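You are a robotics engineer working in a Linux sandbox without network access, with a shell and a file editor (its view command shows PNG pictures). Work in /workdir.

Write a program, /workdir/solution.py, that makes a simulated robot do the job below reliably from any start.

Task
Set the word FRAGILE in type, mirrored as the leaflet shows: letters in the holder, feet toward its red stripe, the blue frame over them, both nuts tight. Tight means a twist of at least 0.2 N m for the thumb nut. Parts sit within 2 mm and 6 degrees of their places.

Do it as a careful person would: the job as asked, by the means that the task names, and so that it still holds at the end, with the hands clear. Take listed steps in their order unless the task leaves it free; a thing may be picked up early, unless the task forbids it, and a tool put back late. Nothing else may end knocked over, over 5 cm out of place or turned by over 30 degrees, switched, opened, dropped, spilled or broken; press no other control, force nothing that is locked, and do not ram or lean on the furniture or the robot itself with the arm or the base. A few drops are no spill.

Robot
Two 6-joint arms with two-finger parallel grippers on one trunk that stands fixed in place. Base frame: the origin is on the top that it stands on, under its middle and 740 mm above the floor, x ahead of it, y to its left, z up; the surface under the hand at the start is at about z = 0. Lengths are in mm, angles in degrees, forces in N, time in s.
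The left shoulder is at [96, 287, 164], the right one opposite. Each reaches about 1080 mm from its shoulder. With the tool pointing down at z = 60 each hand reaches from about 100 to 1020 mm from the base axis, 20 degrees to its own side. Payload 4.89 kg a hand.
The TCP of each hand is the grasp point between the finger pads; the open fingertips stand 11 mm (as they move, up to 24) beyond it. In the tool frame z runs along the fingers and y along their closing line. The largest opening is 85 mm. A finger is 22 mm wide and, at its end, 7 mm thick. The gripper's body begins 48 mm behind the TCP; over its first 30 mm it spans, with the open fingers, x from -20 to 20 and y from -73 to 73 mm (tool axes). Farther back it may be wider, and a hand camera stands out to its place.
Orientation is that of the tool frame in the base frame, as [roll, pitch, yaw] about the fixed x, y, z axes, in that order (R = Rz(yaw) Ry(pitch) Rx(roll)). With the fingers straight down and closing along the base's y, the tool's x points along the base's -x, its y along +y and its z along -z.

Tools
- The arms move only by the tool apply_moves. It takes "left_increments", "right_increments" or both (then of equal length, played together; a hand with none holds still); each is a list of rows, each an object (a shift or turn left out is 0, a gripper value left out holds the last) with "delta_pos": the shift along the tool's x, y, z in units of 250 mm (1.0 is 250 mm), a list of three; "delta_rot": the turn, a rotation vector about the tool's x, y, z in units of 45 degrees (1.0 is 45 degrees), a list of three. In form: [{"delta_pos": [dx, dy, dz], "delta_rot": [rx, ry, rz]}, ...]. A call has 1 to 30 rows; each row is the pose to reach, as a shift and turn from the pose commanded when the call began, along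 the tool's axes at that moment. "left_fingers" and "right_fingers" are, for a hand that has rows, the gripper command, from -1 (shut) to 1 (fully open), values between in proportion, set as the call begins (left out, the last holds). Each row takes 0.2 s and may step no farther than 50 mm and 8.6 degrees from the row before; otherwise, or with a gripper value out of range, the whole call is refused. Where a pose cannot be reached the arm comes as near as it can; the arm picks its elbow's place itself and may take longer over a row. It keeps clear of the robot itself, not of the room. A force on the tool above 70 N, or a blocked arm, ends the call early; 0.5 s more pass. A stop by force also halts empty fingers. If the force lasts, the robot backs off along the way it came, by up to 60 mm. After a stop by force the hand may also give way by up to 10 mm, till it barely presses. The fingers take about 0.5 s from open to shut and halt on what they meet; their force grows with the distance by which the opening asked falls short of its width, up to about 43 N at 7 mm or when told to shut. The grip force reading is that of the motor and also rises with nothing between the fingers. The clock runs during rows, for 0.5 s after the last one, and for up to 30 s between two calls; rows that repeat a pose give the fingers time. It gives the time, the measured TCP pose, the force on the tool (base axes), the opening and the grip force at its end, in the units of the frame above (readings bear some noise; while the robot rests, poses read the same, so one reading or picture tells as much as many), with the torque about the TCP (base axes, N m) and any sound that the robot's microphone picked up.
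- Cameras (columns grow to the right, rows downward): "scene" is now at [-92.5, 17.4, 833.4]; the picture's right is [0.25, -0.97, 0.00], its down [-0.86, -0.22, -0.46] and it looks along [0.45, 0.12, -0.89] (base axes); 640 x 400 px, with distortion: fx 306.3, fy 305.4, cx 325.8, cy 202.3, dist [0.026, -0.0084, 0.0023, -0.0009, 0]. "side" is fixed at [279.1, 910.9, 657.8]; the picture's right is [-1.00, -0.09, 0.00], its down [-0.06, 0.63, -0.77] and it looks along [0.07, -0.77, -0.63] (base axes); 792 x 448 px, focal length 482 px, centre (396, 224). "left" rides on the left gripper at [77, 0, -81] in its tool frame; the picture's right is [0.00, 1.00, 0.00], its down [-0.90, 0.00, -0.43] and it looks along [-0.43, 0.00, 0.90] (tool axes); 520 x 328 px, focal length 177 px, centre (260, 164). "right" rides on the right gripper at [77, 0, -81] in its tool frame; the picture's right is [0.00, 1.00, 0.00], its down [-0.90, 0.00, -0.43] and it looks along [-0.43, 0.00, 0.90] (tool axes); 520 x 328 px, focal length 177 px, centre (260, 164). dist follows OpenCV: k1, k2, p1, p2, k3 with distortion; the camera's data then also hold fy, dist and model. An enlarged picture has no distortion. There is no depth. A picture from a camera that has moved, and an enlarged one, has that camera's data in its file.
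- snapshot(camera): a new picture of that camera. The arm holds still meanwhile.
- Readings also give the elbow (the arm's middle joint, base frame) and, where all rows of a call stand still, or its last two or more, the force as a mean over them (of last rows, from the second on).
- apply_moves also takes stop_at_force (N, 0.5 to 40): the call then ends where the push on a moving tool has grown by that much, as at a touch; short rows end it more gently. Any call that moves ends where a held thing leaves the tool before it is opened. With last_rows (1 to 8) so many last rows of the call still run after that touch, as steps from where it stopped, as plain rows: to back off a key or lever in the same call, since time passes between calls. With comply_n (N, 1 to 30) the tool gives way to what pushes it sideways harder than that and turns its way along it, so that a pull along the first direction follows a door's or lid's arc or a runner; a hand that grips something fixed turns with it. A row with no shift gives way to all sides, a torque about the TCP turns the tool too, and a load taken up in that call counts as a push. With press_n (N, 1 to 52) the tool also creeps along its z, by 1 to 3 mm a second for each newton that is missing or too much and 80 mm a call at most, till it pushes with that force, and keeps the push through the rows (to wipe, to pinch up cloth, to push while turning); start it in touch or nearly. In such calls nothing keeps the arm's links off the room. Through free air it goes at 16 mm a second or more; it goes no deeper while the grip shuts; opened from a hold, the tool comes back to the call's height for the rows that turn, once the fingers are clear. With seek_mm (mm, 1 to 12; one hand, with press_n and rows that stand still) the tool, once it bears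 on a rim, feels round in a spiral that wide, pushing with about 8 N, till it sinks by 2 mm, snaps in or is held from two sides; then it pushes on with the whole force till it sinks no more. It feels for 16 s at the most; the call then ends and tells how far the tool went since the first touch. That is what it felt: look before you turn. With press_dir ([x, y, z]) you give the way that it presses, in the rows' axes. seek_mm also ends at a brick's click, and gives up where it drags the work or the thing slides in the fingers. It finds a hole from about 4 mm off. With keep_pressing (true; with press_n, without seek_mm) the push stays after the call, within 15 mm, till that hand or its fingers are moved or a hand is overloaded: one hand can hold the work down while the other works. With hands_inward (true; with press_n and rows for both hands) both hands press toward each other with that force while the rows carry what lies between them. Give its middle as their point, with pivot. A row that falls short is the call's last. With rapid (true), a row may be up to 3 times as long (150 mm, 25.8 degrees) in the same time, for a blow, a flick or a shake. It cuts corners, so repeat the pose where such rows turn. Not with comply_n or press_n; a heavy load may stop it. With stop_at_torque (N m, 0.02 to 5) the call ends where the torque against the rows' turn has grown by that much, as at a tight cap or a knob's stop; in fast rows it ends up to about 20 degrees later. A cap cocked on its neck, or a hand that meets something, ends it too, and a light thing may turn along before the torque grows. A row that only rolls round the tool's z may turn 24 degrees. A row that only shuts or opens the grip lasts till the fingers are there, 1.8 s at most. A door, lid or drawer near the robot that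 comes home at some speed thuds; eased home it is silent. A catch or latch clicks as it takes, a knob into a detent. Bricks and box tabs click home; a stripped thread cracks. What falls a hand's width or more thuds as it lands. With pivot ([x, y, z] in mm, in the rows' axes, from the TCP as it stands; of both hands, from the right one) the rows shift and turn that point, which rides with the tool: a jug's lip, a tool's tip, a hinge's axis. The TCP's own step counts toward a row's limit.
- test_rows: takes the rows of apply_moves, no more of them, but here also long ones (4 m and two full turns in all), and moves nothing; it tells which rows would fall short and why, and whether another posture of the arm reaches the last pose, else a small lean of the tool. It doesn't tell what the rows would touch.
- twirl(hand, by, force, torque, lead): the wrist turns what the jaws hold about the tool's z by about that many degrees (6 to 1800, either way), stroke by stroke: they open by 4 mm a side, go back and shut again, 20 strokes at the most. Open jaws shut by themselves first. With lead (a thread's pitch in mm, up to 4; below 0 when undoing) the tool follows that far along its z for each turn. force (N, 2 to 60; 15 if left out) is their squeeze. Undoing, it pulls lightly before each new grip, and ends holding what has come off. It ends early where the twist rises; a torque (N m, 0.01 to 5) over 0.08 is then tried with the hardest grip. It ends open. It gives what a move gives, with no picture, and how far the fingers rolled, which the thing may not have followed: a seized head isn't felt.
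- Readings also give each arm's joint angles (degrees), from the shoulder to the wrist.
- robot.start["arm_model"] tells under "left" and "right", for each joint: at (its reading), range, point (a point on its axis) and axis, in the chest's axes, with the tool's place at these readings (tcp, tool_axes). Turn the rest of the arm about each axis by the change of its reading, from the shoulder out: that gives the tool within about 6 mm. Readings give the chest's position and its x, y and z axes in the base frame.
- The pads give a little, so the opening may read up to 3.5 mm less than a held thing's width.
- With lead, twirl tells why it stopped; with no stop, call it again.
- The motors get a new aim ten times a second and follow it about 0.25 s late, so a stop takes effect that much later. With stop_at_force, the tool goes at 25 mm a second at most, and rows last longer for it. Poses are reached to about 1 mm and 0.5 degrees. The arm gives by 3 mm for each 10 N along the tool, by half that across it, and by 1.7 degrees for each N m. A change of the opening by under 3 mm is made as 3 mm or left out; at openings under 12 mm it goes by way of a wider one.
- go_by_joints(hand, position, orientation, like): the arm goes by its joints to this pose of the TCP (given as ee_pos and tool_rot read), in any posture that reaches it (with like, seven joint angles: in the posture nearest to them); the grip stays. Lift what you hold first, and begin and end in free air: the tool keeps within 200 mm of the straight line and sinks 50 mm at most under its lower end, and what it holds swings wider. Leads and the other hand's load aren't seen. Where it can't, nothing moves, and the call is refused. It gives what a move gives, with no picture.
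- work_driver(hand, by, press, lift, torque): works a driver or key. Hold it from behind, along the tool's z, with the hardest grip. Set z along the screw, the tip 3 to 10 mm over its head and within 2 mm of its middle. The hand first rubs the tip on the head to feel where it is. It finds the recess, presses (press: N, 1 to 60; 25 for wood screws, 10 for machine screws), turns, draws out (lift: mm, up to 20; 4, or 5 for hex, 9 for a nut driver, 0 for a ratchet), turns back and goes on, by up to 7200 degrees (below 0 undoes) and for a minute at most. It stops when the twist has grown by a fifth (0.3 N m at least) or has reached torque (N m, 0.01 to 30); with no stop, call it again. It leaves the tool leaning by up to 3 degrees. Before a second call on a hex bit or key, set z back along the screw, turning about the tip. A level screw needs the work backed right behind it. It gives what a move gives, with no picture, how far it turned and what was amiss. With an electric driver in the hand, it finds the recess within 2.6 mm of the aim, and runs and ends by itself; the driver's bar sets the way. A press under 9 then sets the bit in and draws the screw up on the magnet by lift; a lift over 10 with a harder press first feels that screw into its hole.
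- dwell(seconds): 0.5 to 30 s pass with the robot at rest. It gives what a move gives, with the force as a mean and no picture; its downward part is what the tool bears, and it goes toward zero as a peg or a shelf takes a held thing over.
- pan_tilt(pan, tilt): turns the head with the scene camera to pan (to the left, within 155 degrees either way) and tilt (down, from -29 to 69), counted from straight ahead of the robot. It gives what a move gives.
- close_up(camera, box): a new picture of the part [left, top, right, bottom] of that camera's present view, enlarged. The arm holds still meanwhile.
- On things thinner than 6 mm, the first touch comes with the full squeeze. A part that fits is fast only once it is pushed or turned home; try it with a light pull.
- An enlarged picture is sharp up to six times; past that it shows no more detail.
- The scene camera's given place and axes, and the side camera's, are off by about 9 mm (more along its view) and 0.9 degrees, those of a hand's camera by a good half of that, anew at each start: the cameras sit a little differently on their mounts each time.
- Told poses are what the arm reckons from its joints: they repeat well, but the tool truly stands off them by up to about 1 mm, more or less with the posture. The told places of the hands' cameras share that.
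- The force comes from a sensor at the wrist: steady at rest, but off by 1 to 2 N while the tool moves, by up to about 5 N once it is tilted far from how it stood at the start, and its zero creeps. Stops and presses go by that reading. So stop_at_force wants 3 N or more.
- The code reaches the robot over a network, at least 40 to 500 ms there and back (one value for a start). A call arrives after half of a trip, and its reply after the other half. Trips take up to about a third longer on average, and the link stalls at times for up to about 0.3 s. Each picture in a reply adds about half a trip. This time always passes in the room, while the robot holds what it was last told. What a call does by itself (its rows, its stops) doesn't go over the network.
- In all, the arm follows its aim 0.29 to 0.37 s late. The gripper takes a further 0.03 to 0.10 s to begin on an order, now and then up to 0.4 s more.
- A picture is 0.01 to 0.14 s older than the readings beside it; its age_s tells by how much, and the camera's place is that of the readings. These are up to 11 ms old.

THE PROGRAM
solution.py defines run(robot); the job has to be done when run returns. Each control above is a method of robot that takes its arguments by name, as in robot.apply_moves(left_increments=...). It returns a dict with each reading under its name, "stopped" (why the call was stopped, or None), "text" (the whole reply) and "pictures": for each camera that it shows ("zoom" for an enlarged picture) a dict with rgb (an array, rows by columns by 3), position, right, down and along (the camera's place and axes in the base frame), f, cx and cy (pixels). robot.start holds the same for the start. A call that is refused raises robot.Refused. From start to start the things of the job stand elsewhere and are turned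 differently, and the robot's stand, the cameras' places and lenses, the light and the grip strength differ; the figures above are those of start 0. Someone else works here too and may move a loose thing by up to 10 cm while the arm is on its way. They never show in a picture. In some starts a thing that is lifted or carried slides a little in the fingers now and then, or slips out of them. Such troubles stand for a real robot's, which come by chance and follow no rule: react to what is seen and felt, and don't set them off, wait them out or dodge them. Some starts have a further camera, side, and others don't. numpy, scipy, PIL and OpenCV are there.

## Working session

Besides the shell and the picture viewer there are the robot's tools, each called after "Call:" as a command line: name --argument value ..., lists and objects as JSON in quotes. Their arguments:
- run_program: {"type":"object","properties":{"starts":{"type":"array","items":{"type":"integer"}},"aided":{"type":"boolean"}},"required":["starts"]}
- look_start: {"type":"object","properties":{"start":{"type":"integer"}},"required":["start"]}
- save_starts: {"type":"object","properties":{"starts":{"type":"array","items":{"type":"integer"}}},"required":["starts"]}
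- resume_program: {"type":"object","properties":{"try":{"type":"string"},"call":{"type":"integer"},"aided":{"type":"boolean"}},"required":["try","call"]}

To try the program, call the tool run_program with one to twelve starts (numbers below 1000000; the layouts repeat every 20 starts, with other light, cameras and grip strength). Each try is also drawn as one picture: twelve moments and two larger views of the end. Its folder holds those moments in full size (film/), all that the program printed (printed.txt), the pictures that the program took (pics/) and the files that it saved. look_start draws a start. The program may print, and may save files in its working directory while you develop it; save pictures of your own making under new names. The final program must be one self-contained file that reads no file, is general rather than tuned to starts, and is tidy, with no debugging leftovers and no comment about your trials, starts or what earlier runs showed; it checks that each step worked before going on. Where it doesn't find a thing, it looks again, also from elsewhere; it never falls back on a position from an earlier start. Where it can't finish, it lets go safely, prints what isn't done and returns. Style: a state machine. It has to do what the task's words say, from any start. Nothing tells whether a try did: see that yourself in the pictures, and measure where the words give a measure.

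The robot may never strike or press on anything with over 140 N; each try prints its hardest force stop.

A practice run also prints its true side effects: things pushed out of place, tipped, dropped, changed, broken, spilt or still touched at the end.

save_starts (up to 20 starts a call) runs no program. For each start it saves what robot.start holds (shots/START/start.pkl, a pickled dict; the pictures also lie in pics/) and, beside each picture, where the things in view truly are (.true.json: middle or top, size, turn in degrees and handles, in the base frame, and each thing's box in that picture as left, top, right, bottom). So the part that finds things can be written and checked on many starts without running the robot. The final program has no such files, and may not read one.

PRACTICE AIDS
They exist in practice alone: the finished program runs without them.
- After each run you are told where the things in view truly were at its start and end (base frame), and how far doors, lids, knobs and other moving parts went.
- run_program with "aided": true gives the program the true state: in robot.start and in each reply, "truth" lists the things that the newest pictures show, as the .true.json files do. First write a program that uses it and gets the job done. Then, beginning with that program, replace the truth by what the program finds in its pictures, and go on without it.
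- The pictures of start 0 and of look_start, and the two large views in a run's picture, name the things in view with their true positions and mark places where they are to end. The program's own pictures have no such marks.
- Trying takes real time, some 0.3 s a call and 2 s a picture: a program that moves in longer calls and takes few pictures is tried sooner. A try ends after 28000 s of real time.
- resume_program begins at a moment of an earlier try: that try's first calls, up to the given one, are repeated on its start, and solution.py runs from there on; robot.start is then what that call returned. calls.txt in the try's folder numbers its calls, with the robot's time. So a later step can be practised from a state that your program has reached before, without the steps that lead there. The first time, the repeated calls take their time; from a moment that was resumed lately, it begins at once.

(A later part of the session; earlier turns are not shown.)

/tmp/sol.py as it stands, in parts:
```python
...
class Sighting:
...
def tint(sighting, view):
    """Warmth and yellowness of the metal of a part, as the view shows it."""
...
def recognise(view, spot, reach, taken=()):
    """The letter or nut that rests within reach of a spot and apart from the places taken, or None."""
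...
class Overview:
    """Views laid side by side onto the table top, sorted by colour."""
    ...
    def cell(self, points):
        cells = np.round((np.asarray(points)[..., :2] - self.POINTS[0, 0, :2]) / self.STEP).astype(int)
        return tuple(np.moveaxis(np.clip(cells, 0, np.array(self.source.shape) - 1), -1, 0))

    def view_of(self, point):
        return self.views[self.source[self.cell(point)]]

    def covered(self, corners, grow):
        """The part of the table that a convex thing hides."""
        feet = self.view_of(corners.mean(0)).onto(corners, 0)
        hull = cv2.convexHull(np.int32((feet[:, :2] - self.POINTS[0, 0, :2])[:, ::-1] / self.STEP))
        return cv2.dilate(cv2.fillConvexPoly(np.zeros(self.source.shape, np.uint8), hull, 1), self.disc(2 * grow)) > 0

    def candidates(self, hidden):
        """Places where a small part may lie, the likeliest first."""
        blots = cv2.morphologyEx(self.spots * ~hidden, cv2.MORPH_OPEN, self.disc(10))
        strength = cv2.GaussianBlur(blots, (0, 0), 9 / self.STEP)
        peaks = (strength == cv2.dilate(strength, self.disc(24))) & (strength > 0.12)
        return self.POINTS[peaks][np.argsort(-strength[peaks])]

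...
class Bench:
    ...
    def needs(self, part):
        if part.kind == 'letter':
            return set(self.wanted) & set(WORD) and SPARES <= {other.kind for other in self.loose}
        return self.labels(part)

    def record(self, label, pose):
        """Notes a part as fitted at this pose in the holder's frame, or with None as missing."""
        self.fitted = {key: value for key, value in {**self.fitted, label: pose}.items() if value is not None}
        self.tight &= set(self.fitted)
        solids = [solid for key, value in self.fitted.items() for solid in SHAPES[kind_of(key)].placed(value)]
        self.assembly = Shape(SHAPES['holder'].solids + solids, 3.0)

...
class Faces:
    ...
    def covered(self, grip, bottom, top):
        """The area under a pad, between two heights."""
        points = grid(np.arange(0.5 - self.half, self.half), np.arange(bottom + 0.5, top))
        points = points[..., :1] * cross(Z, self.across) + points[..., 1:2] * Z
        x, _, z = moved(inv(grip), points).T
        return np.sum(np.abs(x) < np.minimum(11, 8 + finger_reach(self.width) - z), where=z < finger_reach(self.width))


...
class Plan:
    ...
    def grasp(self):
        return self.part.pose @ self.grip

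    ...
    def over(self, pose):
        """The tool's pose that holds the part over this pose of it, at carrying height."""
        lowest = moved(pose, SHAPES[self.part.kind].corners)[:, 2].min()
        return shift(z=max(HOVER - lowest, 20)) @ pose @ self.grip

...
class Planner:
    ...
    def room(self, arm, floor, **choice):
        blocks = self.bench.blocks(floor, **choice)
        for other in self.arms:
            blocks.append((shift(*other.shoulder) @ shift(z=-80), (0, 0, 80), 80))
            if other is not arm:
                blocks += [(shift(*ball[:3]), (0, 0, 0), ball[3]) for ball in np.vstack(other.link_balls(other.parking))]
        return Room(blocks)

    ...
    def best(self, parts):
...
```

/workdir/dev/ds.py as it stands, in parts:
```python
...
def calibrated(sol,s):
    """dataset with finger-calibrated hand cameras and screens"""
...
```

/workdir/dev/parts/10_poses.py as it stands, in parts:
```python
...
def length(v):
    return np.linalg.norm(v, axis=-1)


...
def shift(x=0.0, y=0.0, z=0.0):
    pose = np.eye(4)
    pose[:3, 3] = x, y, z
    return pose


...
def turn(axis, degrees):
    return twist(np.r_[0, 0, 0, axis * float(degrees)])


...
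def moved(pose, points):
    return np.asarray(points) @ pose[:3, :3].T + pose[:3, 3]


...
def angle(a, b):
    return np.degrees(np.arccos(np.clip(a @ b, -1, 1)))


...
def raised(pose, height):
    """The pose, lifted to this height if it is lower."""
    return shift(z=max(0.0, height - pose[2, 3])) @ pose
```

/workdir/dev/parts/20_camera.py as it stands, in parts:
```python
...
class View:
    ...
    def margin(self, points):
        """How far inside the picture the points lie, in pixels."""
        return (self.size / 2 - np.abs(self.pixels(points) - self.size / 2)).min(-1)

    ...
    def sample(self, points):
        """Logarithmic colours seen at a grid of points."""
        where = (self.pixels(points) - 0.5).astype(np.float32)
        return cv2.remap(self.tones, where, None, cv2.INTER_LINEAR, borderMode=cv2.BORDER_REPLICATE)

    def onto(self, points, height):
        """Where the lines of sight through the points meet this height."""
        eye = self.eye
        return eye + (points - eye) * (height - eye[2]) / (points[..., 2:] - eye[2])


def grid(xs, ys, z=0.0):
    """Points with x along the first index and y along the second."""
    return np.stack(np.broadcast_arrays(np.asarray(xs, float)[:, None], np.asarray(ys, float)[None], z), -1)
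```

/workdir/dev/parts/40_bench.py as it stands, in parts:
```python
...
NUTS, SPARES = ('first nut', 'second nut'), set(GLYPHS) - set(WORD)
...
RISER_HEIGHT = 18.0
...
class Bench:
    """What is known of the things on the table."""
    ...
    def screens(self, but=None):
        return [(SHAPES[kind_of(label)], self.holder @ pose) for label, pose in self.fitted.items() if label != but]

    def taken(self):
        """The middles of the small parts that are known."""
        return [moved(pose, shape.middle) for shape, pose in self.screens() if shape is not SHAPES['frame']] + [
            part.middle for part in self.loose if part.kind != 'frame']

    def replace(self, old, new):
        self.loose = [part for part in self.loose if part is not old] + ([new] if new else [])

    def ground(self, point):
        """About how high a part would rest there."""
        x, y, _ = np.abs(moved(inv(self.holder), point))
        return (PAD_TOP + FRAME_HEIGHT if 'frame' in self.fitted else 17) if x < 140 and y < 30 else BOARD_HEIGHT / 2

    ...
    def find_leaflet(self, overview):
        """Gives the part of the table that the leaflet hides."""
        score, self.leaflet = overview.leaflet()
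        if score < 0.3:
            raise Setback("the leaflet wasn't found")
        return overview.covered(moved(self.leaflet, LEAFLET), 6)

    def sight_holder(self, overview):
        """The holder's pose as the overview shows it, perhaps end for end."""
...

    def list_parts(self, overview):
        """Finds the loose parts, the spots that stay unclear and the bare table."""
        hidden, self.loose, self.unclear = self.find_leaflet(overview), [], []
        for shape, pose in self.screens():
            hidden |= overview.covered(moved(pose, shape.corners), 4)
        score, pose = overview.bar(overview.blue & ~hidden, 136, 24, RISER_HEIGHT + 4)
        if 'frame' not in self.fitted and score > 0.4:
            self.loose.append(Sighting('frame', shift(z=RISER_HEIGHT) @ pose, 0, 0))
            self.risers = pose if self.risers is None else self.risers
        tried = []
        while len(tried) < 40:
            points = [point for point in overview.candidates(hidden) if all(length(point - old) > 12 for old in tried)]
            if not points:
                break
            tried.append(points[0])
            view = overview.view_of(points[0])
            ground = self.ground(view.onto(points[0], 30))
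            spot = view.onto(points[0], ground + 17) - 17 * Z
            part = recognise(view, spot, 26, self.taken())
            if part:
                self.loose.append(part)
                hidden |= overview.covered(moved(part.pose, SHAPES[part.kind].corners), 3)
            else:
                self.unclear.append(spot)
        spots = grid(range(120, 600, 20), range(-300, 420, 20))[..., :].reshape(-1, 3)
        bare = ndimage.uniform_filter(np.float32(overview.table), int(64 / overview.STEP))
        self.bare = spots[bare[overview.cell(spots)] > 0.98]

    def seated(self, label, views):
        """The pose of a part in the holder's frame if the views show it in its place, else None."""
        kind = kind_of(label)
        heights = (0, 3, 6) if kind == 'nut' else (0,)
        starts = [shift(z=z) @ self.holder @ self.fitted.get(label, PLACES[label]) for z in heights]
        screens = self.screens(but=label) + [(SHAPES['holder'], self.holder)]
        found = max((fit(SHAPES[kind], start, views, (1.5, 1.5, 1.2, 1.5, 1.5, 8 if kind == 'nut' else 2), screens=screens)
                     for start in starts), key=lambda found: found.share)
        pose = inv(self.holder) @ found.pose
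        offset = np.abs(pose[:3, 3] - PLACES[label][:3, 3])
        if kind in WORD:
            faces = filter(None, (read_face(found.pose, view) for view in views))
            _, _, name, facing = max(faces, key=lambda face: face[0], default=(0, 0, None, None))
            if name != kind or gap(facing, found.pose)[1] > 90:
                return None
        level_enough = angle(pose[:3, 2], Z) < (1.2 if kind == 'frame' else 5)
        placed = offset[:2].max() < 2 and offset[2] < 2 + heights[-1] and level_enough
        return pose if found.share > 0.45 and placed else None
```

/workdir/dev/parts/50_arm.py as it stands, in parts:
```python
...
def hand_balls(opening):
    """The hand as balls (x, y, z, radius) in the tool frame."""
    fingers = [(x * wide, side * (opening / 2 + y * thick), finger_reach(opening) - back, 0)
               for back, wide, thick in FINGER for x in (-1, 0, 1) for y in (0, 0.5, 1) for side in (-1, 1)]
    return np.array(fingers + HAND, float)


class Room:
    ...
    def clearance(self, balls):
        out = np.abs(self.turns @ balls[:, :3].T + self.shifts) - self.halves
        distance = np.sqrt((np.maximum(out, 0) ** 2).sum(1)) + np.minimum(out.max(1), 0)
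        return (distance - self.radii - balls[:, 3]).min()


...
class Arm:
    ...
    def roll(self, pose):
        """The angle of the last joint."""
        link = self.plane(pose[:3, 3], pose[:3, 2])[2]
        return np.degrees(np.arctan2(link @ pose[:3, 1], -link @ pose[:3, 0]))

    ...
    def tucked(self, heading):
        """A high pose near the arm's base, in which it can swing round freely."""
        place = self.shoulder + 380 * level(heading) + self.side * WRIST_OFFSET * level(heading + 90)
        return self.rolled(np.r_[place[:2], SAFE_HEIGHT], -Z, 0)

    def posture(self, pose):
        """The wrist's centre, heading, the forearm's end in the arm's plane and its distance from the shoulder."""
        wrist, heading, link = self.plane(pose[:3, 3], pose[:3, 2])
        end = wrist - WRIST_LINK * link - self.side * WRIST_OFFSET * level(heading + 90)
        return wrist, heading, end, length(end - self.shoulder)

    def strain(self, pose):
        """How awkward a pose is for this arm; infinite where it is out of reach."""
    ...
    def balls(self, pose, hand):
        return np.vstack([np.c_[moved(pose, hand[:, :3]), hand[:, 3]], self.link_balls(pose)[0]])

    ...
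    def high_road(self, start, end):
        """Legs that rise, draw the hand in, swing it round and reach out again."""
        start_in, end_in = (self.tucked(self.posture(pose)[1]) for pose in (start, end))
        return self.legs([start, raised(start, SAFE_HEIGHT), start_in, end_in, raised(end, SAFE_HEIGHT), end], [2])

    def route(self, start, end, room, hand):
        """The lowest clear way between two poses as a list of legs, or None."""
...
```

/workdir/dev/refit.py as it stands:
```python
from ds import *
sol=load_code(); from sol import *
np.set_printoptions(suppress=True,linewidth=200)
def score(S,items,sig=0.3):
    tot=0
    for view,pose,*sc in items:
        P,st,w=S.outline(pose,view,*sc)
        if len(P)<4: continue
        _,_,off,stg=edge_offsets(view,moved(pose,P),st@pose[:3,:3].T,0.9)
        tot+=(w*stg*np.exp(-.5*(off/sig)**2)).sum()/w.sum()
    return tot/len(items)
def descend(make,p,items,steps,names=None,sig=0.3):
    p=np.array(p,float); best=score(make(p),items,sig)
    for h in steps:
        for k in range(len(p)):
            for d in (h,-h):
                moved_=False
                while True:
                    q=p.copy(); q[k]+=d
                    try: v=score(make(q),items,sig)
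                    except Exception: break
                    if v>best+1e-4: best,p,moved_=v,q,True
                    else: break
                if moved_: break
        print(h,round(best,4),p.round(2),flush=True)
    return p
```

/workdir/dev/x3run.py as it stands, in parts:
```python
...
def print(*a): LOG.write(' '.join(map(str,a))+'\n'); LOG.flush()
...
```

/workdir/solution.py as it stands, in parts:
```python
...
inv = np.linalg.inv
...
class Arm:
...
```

View /tmp/v/a.png

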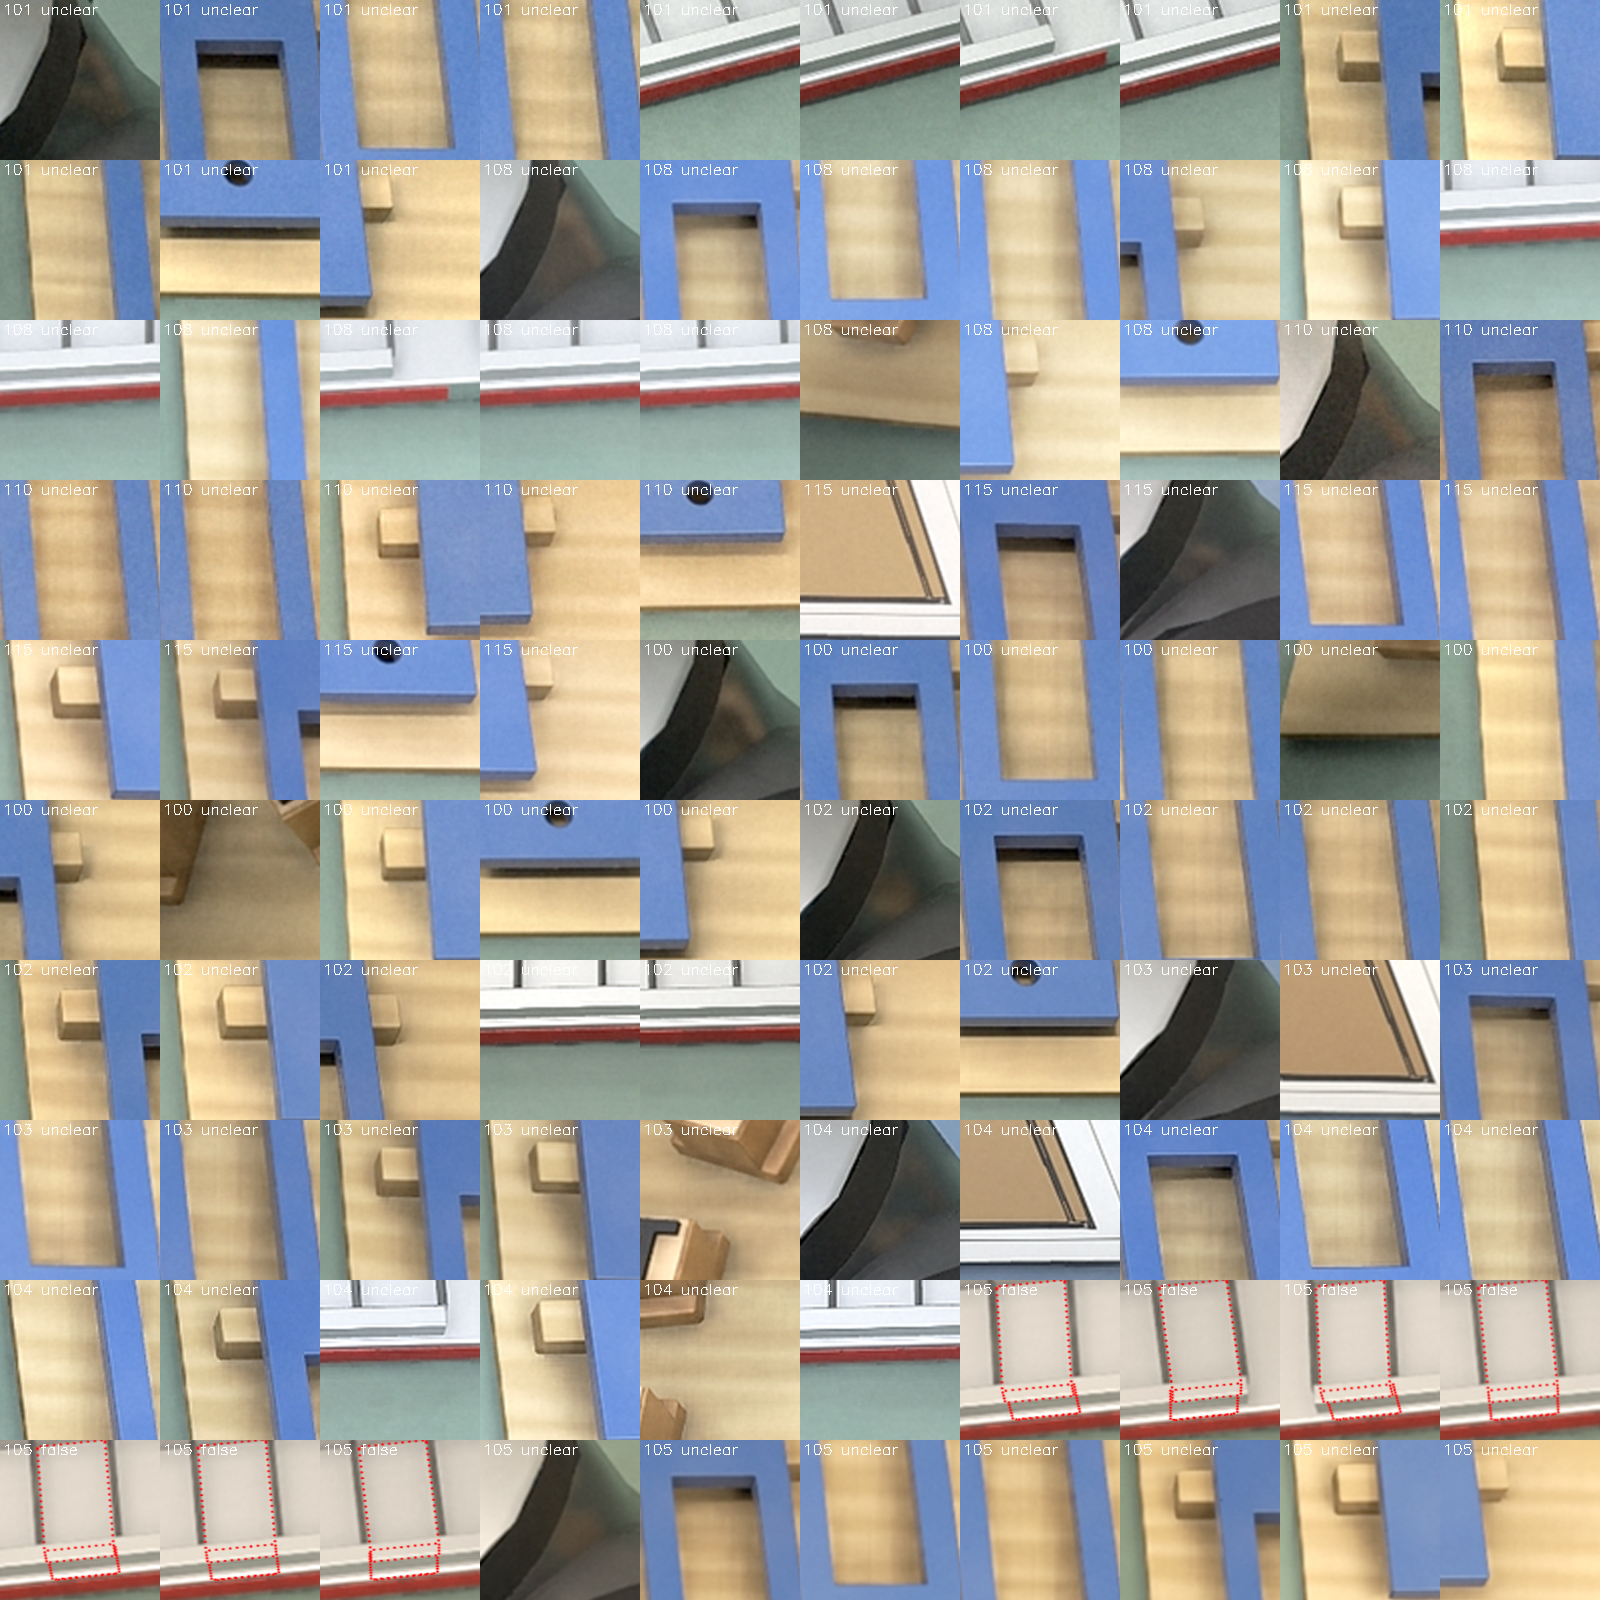

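```bash
cd /workdir/dev; python - <<'E'
def sub(f,a,b):
    s=open('parts/'+f).read(); assert a in s,(f,a); open('parts/'+f,'w').write(s.replace(a,b,1))
s=open('parts/40_bench.py').read()
a=s.index('    def list_parts'); b=s.index('    def seated')
s=s[:a]+'''    def list_parts(self, overview):
        """Finds the loose parts, the spots that stay unclear and the bare table."""
        hidden, self.loose, self.unclear = self.find_leaflet(overview), [], []
        large = overview.covered(moved(self.holder, self.assembly.corners), 2)
        score, pose = overview.bar(overview.blue & ~hidden, 136, 24, RISER_HEIGHT + 4)
        if 'frame' not in self.fitted and score > 0.3:
            self.loose.append(Sighting('frame', shift(z=RISER_HEIGHT) @ pose, 0, 0))
            self.risers = pose if self.risers is None else self.risers
            large |= overview.covered(moved(self.loose[0].pose, SHAPES['frame'].corners), 3)
        self.collect(overview, hidden | large)
        if len(self.taken()) < len(GLYPHS) + len(NUTS):
            self.collect(overview, hidden)
        spots = grid(range(120, 600, 20), range(-300, 420, 20)).reshape(-1, 3)
        bare = ndimage.uniform_filter(np.float32(overview.table), int(64 / overview.STEP))
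        self.bare = spots[bare[overview.cell(spots)] > 0.98]

    def collect(self, overview, hidden):
        """Adds the small parts that the overview shows beside those known."""
        tried = list(self.unclear)
        while len(tried) < 40:
            for shape, pose in self.screens() + [(SHAPES[part.kind], part.pose) for part in self.loose]:
                hidden = hidden | (shape is not SHAPES['frame'] and overview.covered(moved(pose, shape.corners), 3))
            for point in overview.candidates(hidden):
                view = overview.view_of(point)
                spot = view.onto(point, self.ground(view.onto(point, 30)) + 17) - 17 * Z
                if all(length(spot - old) > 12 for old in tried):
                    break
            else:
                return
            tried.append(spot)
            part = recognise(view, spot, 26, self.taken())
            self.replace(None, part)
            self.unclear += [] if part else [spot]

'''+s[b:]
open('parts/40_bench.py','w').write(s)
E
cat > t16.py <<'E'
from refit import *
R=pickle.load(open('data/benches.pkl','rb'))
for s in (101,102,105,106,108,110,115,116):
    D=calibrated(sol,s); CAL=pickle.load(open('data/cal.pkl','rb')); V=[d['view'] for d in D['tiles']]
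    B=Bench(); O=Overview(V); H=B.sight_holder(O); H0=CAL[s]['Hright']
    if H[:3,0]@H0[:3,0]<0: H=H@turn(Z,180)
    v=O.view_of(H[:3,3]); D['cams']['scene'].error=inv(v.told)@H0@inv(H)@v.pose; fit(B.assembly,H0,V,FIXED,(2,1.5,1,1,.7,.7),camera=D['cams']['scene']); O=Overview(V)
    A=[];Ah=[]
    for k,p in R[s]['loose']:
        if k in('frame','nut'): continue
        x=Sighting('letter',p,0,0); A.append(tint(x,O.view_of(x.middle)))
        Ah+=[tint(x,d['view']) for d in D['views'] if length(d['target']-x.middle)<8]
    f=Sighting('letter',H0@shift(0,-18,24)@turn(Z,90)@turn(Y,90),0,0)
    print(s,'head',np.min(A,0).round(2),np.max(A,0).round(2),'hand',np.min(Ah,0).round(2),'holder',np.round(tint(f,O.view_of(f.middle)),2))
E
python t16.py
```

```text
101 head [0.13 0.24] [0.23 0.43] hand [0.06 0.16] holder [-0.03  0.01]
102 head [0.14 0.21] [0.3  0.43] hand [0.09 0.16] holder [0.   0.02]
105 head [0.17 0.27] [0.25 0.37] hand [0.05 0.05] holder [0.05 0.08]
106 head [0.08 0.16] [0.25 0.44] hand [0.09 0.13] holder [0.   0.01]
108 head [0.06 0.12] [0.17 0.28] hand [ 0.03 -0.02] holder [-0.03 -0.04]
110 head [0.17 0.2 ] [0.34 0.48] hand [0.2  0.24] holder [0.05 0.04]
115 head [0.11 0.15] [0.22 0.32] hand [0.11 0.04] holder [ 0.01 -0.02]
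116 head [0.08 0.12] [0.2  0.27] hand [0.15 0.17] holder [0.01 0.  ]
```

```bash
cd /workdir/dev; cat > t17.py <<'E'
# offline planner test
from refit import *
import sys
from multiprocessing import Pool
R=pickle.load(open('data/benches.pkl','rb'))
def arms():
    out=[]
    for n in('left','right'):
        a=Arm.__new__(Arm); a.name=n; a.side=1 if n=='right' else -1; a.shoulder=np.array([60.,-420*a.side,164]); a.parking=a.tucked(-150*a.side); a.aim=a.parking; out.append(a)
    return out
def one(s):
    r=R[s]; B=Bench(); B.holder,B.leaflet,B.risers,B.bare=r['holder'],r['leaflet'],r['risers'],r['bare']; B.loose=[Sighting(k,p,1,1) for k,p in r['loose']]
    A=arms(); P=Planner(B,A); out=[]
    while B.wanted and len(out)<20:
        t=time.time(); p=P.best([x for x in B.loose if B.needs(x)])
        if p is None: out.append(f'NONE {B.wanted}'); break
        a=p.arm
        for o in A:
            if o is not a: o.aim=o.parking
        r1=a.route(a.aim,p.standoff,P.room(a,CLUTTER),hand_balls(p.faces.width+SLACK))
        r2=a.route(p.over(p.part.pose),p.over(p.goal),P.room(a,CLUTTER,without=p.part),p.balls())
        a.aim=p.over(p.goal)
        n=lambda r:'X' if r is None else sum(map(len,r))
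        out.append(f"{p.part.kind}{a.name[0]}"+('' if p.label else f"[stage lean {angle(p.grasp[:3,2],-Z):.0f}>{angle((p.goal@p.grip)[:3,2],-Z):.0f} tilt>{angle(p.goal[:3,2],Z):.0f} w{p.faces.width:.0f} at {p.goal[:2,3].round()}]")+f"({p.cost:.0f},{n(r1)},{n(r2)},{time.time()-t:.0f}s)")
        if p.label: B.replace(p.part,None); B.record(p.label,inv(B.holder)@p.goal)
        else: B.replace(p.part,replace(p.part,pose=p.goal))
    return f'{s} '+' '.join(out)
S=[int(a) for a in sys.argv[1:]] or list(R)
print('\n'.join(Pool(2).map(one,S)))
E
export OMP_NUM_THREADS=1; python - <<'E'
import pickle,numpy as np
s=pickle.load(open('/workdir/shots/0/start.pkl','rb')); print(s['arm_model']['left']['point'][0],s['chest position'],s['arm_model']['left']['range'])
E
time python t17.py
```

```text
[60.0, 420.0, 0.0] [0.2, -0.1, 164.0] [[-170.0, 170.0], [-95.0, 112.0], [0.0, 0.0], [2.0, 164.0], [-66.0, 273.0], [-170.0, 170.0], [-175.0, 175.0]]
101 Gl(1,32,6,0s) Il(2,8,8,0s) Ll(2,14,14,0s) El(2,13,13,0s) Rl(2,5,20,0s) Fl[stage lean 15>15 tilt>0 w21 at [520. 400.]](12,12,6,1s) Fl(2,13,11,0s) Al[stage lean 25>60 tilt>0 w25 at [240. 200.]](17,5,16,0s) Al(3,8,7,0s) framel(3,15,10,0s) nutl(1,7,4,0s) nutl(2,5,10,0s)
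108 Er(1,45,3,0s) Lr(2,13,13,0s) Rr(2,12,12,0s) Gr(2,9,33,0s) Fl(4,19,24,0s) Il(3,10,8,0s) Ar[stage lean 0>0 tilt>90 w25 at [198. 220.]](13,X,2,1s) Ar[stage lean 30>60 tilt>0 w25 at [140. 180.]](17,4,15,0s) Ar(2,9,17,0s) framer(2,13,13,0s) nutr(1,7,5,0s) nutr(2,6,12,0s)
110 Er(2,41,22,0s) Rr(3,13,13,0s) Il(4,20,13,0s) Gl(2,10,33,0s) Al(2,12,13,0s) Ll[stage lean 33>15 tilt>90 w25 at [289. 204.]](14,9,8,1s) Fl[stage lean 30>30 tilt>0 w21 at [220. 340.]](14,10,5,0s) Fr(3,50,8,0s) Lr[stage lean 30>60 tilt>0 w25 at [240. 260.]](17,10,15,0s) Lr(2,8,33,0s) framer(2,5,5,0s) nutr(2,7,7,0s) nutr(4,12,14,0s)
115 Rr(1,47,6,0s) Ir(2,8,9,0s) Fr(2,15,15,0s) Gr(2,18,18,0s) Lr(2,12,12,0s) Er(2,13,13,0s) Al(4,21,16,0s) framel(2,8,8,0s) nutl(1,6,5,0s) nutr(7,17,16,0s)
100 El(1,38,3,0s) Fl(1,10,10,0s) Ll(2,6,6,0s) Gl(2,14,12,0s) Al(2,9,26,0s) Rr(3,X,7,0s) Il(5,18,9,0s) framel(2,11,11,0s) nutl(1,7,5,0s) nutl(2,4,10,0s)
102 Er(1,36,3,0s) Fr(1,5,6,0s) Rr(2,9,8,0s) Lr(2,4,25,0s) Ir(2,7,8,0s) Gr(2,8,17,0s) Al[stage lean 45>45 tilt>0 w25 at [540. 400.]](19,16,15,0s) Al(2,6,16,0s) framel(2,13,13,0s) nutl(1,7,4,0s) nutl[stage lean 11>30 tilt>0 w25 at [ 140. -300.]](13,6,7,0s) nutl(3,7,11,0s)
103 Gr(1,40,4,0s) Fr(2,7,7,0s) Ir(2,8,8,0s) Ar(2,6,6,0s) Rr(2,18,18,0s) Er(3,7,19,0s) Ll(4,34,10,0s) framel(2,6,6,0s) nutl(2,7,8,0s) nutl(2,9,8,0s)
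104 Ar(1,42,4,0s) Ir(2,9,8,0s) Rr(2,6,8,0s) Fr(2,6,19,0s) Gr(2,6,19,0s) Ll(3,31,11,0s) Er(6,X,15,0s) framer(3,12,12,0s) nutr(3,8,5,0s) nutl(3,X,11,0s)
105 Gr(1,45,4,0s) Er(1,5,5,0s) Rr(2,6,7,0s) Ir(2,9,7,0s) Fr(2,3,26,0s) Ar(3,35,12,0s) Ll(4,23,23,0s) framel(3,13,13,0s) nutl(1,7,4,0s) nutl[stage lean 4>30 tilt>0 w25 at [ 140. -300.]](12,7,5,0s) nutl(3,5,12,0s)
106 Ar(1,39,5,0s) Ir(2,8,9,0s) Fr(2,13,13,0s) Rr(2,5,22,0s) Er(2,19,8,0s) Lr(4,13,27,0s) Gl[stage lean 45>45 tilt>0 w25 at [380. 400.]](19,15,15,0s) Gl(2,6,10,0s) framel(2,12,12,0s) nutl(1,7,4,0s) nutl(2,5,10,0s)
107 Ar(2,47,7,0s) Ir(2,8,9,0s) Fr(2,X,8,0s) Rr(2,5,22,0s) Er(3,14,14,0s) Lr(3,13,13,0s) Gl(5,38,32,0s) framel(3,15,10,0s) nutl(2,8,6,0s) nutr(5,19,11,0s)
109 Fr(1,37,8,0s) Ir(2,8,8,0s) Lr(2,17,17,0s) Rr(2,13,13,0s) Gr(2,8,23,0s) Ar(2,7,17,0s) El(4,33,13,0s) framel(2,6,6,0s) nutl(2,8,7,0s) nutl(2,7,8,0s)
111 Gl(1,29,9,0s) Il(2,8,7,0s) Al(2,9,10,0s) Fl(2,14,14,0s) Rl(2,8,22,0s) Ll(3,8,6,0s) Er(3,48,19,0s) framer(3,11,14,0s) nutr(1,7,5,0s) nutr(2,6,10,0s)
116 Fr(1,37,3,0s) Ir(2,7,8,0s) Er(2,8,9,0s) Lr(2,8,16,0s) Rr(3,15,15,0s) Ar(3,4,25,0s) Gr[stage lean 15>15 tilt>0 w21 at [520. 240.]](12,8,2,0s) Gr(2,13,9,0s) framer(2,6,6,0s) nutr(2,9,8,0s) nutr(5,14,16,0s)
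real	0m15.554s
user	0m26.781s
sys	0m0.311s
```

```bash
cd /workdir/dev; cat > t16.py <<'E'
from refit import *
R=pickle.load(open('data/benches.pkl','rb'))
def dark(x,view):
    shape, eye = SHAPES[x.kind], moved(inv(x.pose), view.eye)
    points = shape.middle + 0.8 * (shape.points - shape.middle)
    t=view.sample(moved(x.pose,points)[None])[0]; around=view.sample(grid(range(-40,41,4),range(-40,41,4))+x.middle).reshape(-1,3)
    return np.array([np.median(t[:,0]-t[:,2]),np.percentile(around[:,2],85)-np.median(t[:,2])])
for s in (101,102,105,106,108,110):
    D=calibrated(sol,s); CAL=pickle.load(open('data/cal.pkl','rb')); V=[d['view'] for d in D['tiles']]
    B=Bench(); O=Overview(V); H=B.sight_holder(O); H0=CAL[s]['Hright']
    if H[:3,0]@H0[:3,0]<0: H=H@turn(Z,180)
    v=O.view_of(H[:3,3]); D['cams']['scene'].error=inv(v.told)@H0@inv(H)@v.pose; fit(B.assembly,H0,V,FIXED,(2,1.5,1,1,.7,.7),camera=D['cams']['scene']); O=Overview(V)
    A=[]
    for k,p in R[s]['loose']:
        if k in('frame','nut') or angle(p[:3,2],Z)<30: continue
        x=Sighting('letter',p,0,0); A+=[dark(x,O.view_of(x.middle))]+[dark(x,d['view']) for d in D['views'] if length(d['target']-x.middle)<8]
    f=Sighting('letter',H0@shift(0,-18,24)@turn(Z,90)@turn(Y,90),0,0)
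    print(s,np.round(A,2).tolist(),'holder',np.round([dark(f,v) for v in [O.view_of(f.middle)]+[d['view'] for d in D['views'] if d['tag']=='holder' and d['view'].margin(f.middle)>30][:3]],2).tolist())
E
python t16.py
cat > t18.py <<'E'
from t17lib import *
E
sed -i 's/^S=\[int/if __name__=="__main__":\n S=[int/; s/^print(.\\n..join(Pool/ print("\\n".join(Pool/' t17.py; tail -3 t17.py
cat > t18.py <<'E'
from t17 import *
orig=Arm.route
def route(self,start,end,room,hand):
    r=orig(self,start,end,room,hand)
    if r is None:
        print(self.name,start[:3,3].round(),round(self.roll(start)),end[:3,3].round(),round(self.roll(end)),'stretch',round(self.posture(start)[3]),round(self.posture(end)[3]),[round(room.clearance(self.balls(p,hand))) for p in(start,end)])
        for legs in [self.legs([start, raised(start, h), raised(end, h), end], a) for h in (0,150,290) for a in ([],[1])]+[self.high_road(start,end)]:
            P=sum(legs,[]); print('    ',round(min(self.posture(p)[3] for p in P)),round(max(self.posture(p)[3] for p in P)),round(min(room.clearance(self.balls(p,hand)) for p in P)),sum(np.isinf(self.strain(p)) for p in P))
    return r
Arm.route=route
for s in(108,100,104,107): one(s)
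E
python t18.py
```

```text
101 [[0.6600000262260437, 0.2199999988079071], [0.550000011920929, 0.25], [0.6700000166893005, 0.8199999928474426], [0.7200000286102295, 0.6499999761581421]] holder [[-0.009999999776482582, 0.14000000059604645], [0.009999999776482582, 0.3199999928474426], [-0.009999999776482582, 0.14000000059604645], [0.009999999776482582, 0.18000000715255737]]
102 [[0.75, 0.33000001311302185], [0.6800000071525574, 0.5099999904632568], [0.6499999761581421, 1.0700000524520874], [0.7699999809265137, 0.25]] holder [[0.019999999552965164, 0.10000000149011612], [0.05999999865889549, 0.07000000029802322], [0.07000000029802322, 0.03999999910593033], [0.07999999821186066, 0.3100000023841858]]
105 [] holder [[0.12999999523162842, 0.09000000357627869], [-0.029999999329447746, 0.15000000596046448], [-0.009999999776482582, 0.09000000357627869], [0.0, 0.3100000023841858]]
106 [[0.7200000286102295, 0.27000001072883606], [0.6899999976158142, 0.25999999046325684], [0.4399999976158142, 1.2400000095367432], [0.6800000071525574, 0.3799999952316284]] holder [[0.019999999552965164, 0.05999999865889549], [-0.0, 0.05000000074505806], [0.019999999552965164, 0.10999999940395355], [0.029999999329447746, 0.3100000023841858]]
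108 [[0.44999998807907104, 0.09000000357627869], [0.6399999856948853, 0.20000000298023224], [0.6200000047683716, 0.9399999976158142]] holder [[-0.05999999865889549, 0.09000000357627869], [-0.05999999865889549, 0.20999999344348907], [-0.07999999821186066, 0.10000000149011612], [-0.009999999776482582, 0.17000000178813934]]
110 [[0.8399999737739563, 0.6600000262260437], [0.7200000286102295, 0.27000001072883606], [0.7900000214576721, 0.33000001311302185], [0.6200000047683716, 0.17000000178813934]] holder [[0.10000000149011612, 0.03999999910593033], [0.10999999940395355, 0.14000000059604645], [0.07999999821186066, 0.09000000357627869], [0.019999999552965164, 0.18000000715255737]]
if __name__=="__main__":
 S=[int(a) for a in sys.argv[1:]] or list(R)
 print("\n".join(Pool(2).map(one,S)))
right [-202. -726.  360.] 0 [179. 271. 106.] 65 stretch 520 616 [282, 39]
     315 616 -55 21
     508 616 -33 0
     337 631 -55 20
     515 631 -21 0
     406 694 -56 21
     522 694 -5 0
     520 733 -29 0
right [-202. -726.  360.] 0 [279. 376. 119.] -60 stretch 520 741 [282, 48]
     332 741 11 21
     518 741 -90 0
     346 750 11 21
     520 750 -77 0
     409 804 5 22
     523 804 -46 1
     520 838 -1 3
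right [-202. -726.  360.] 0 [277. 440. 113.] 48 stretch 520 799 [282, 2]
     336 799 -19 22
     519 799 -128 0
     352 809 -19 23
     520 809 -128 2
     410 859 -42 27
     524 859 -128 11
     520 891 -52 8
left [-202.  726.  360.] 0 [ 271. -358.  108.] 4 stretch 520 720 [282, 42]
     325 720 2 23
     516 720 -106 0
     345 732 2 23
     519 732 -93 0
     408 787 2 23
     523 787 -93 0
     520 822 0 2
right [344. -90. 100.] -77 [ 48. 202. 113.] -18 stretch 361 542 [31, 10]
     366 542 0 0
     379 542 10 0
     374 556 0 0
     374 556 10 0
     381 627 0 0
     381 627 10 0
     384 670 -78 0
```

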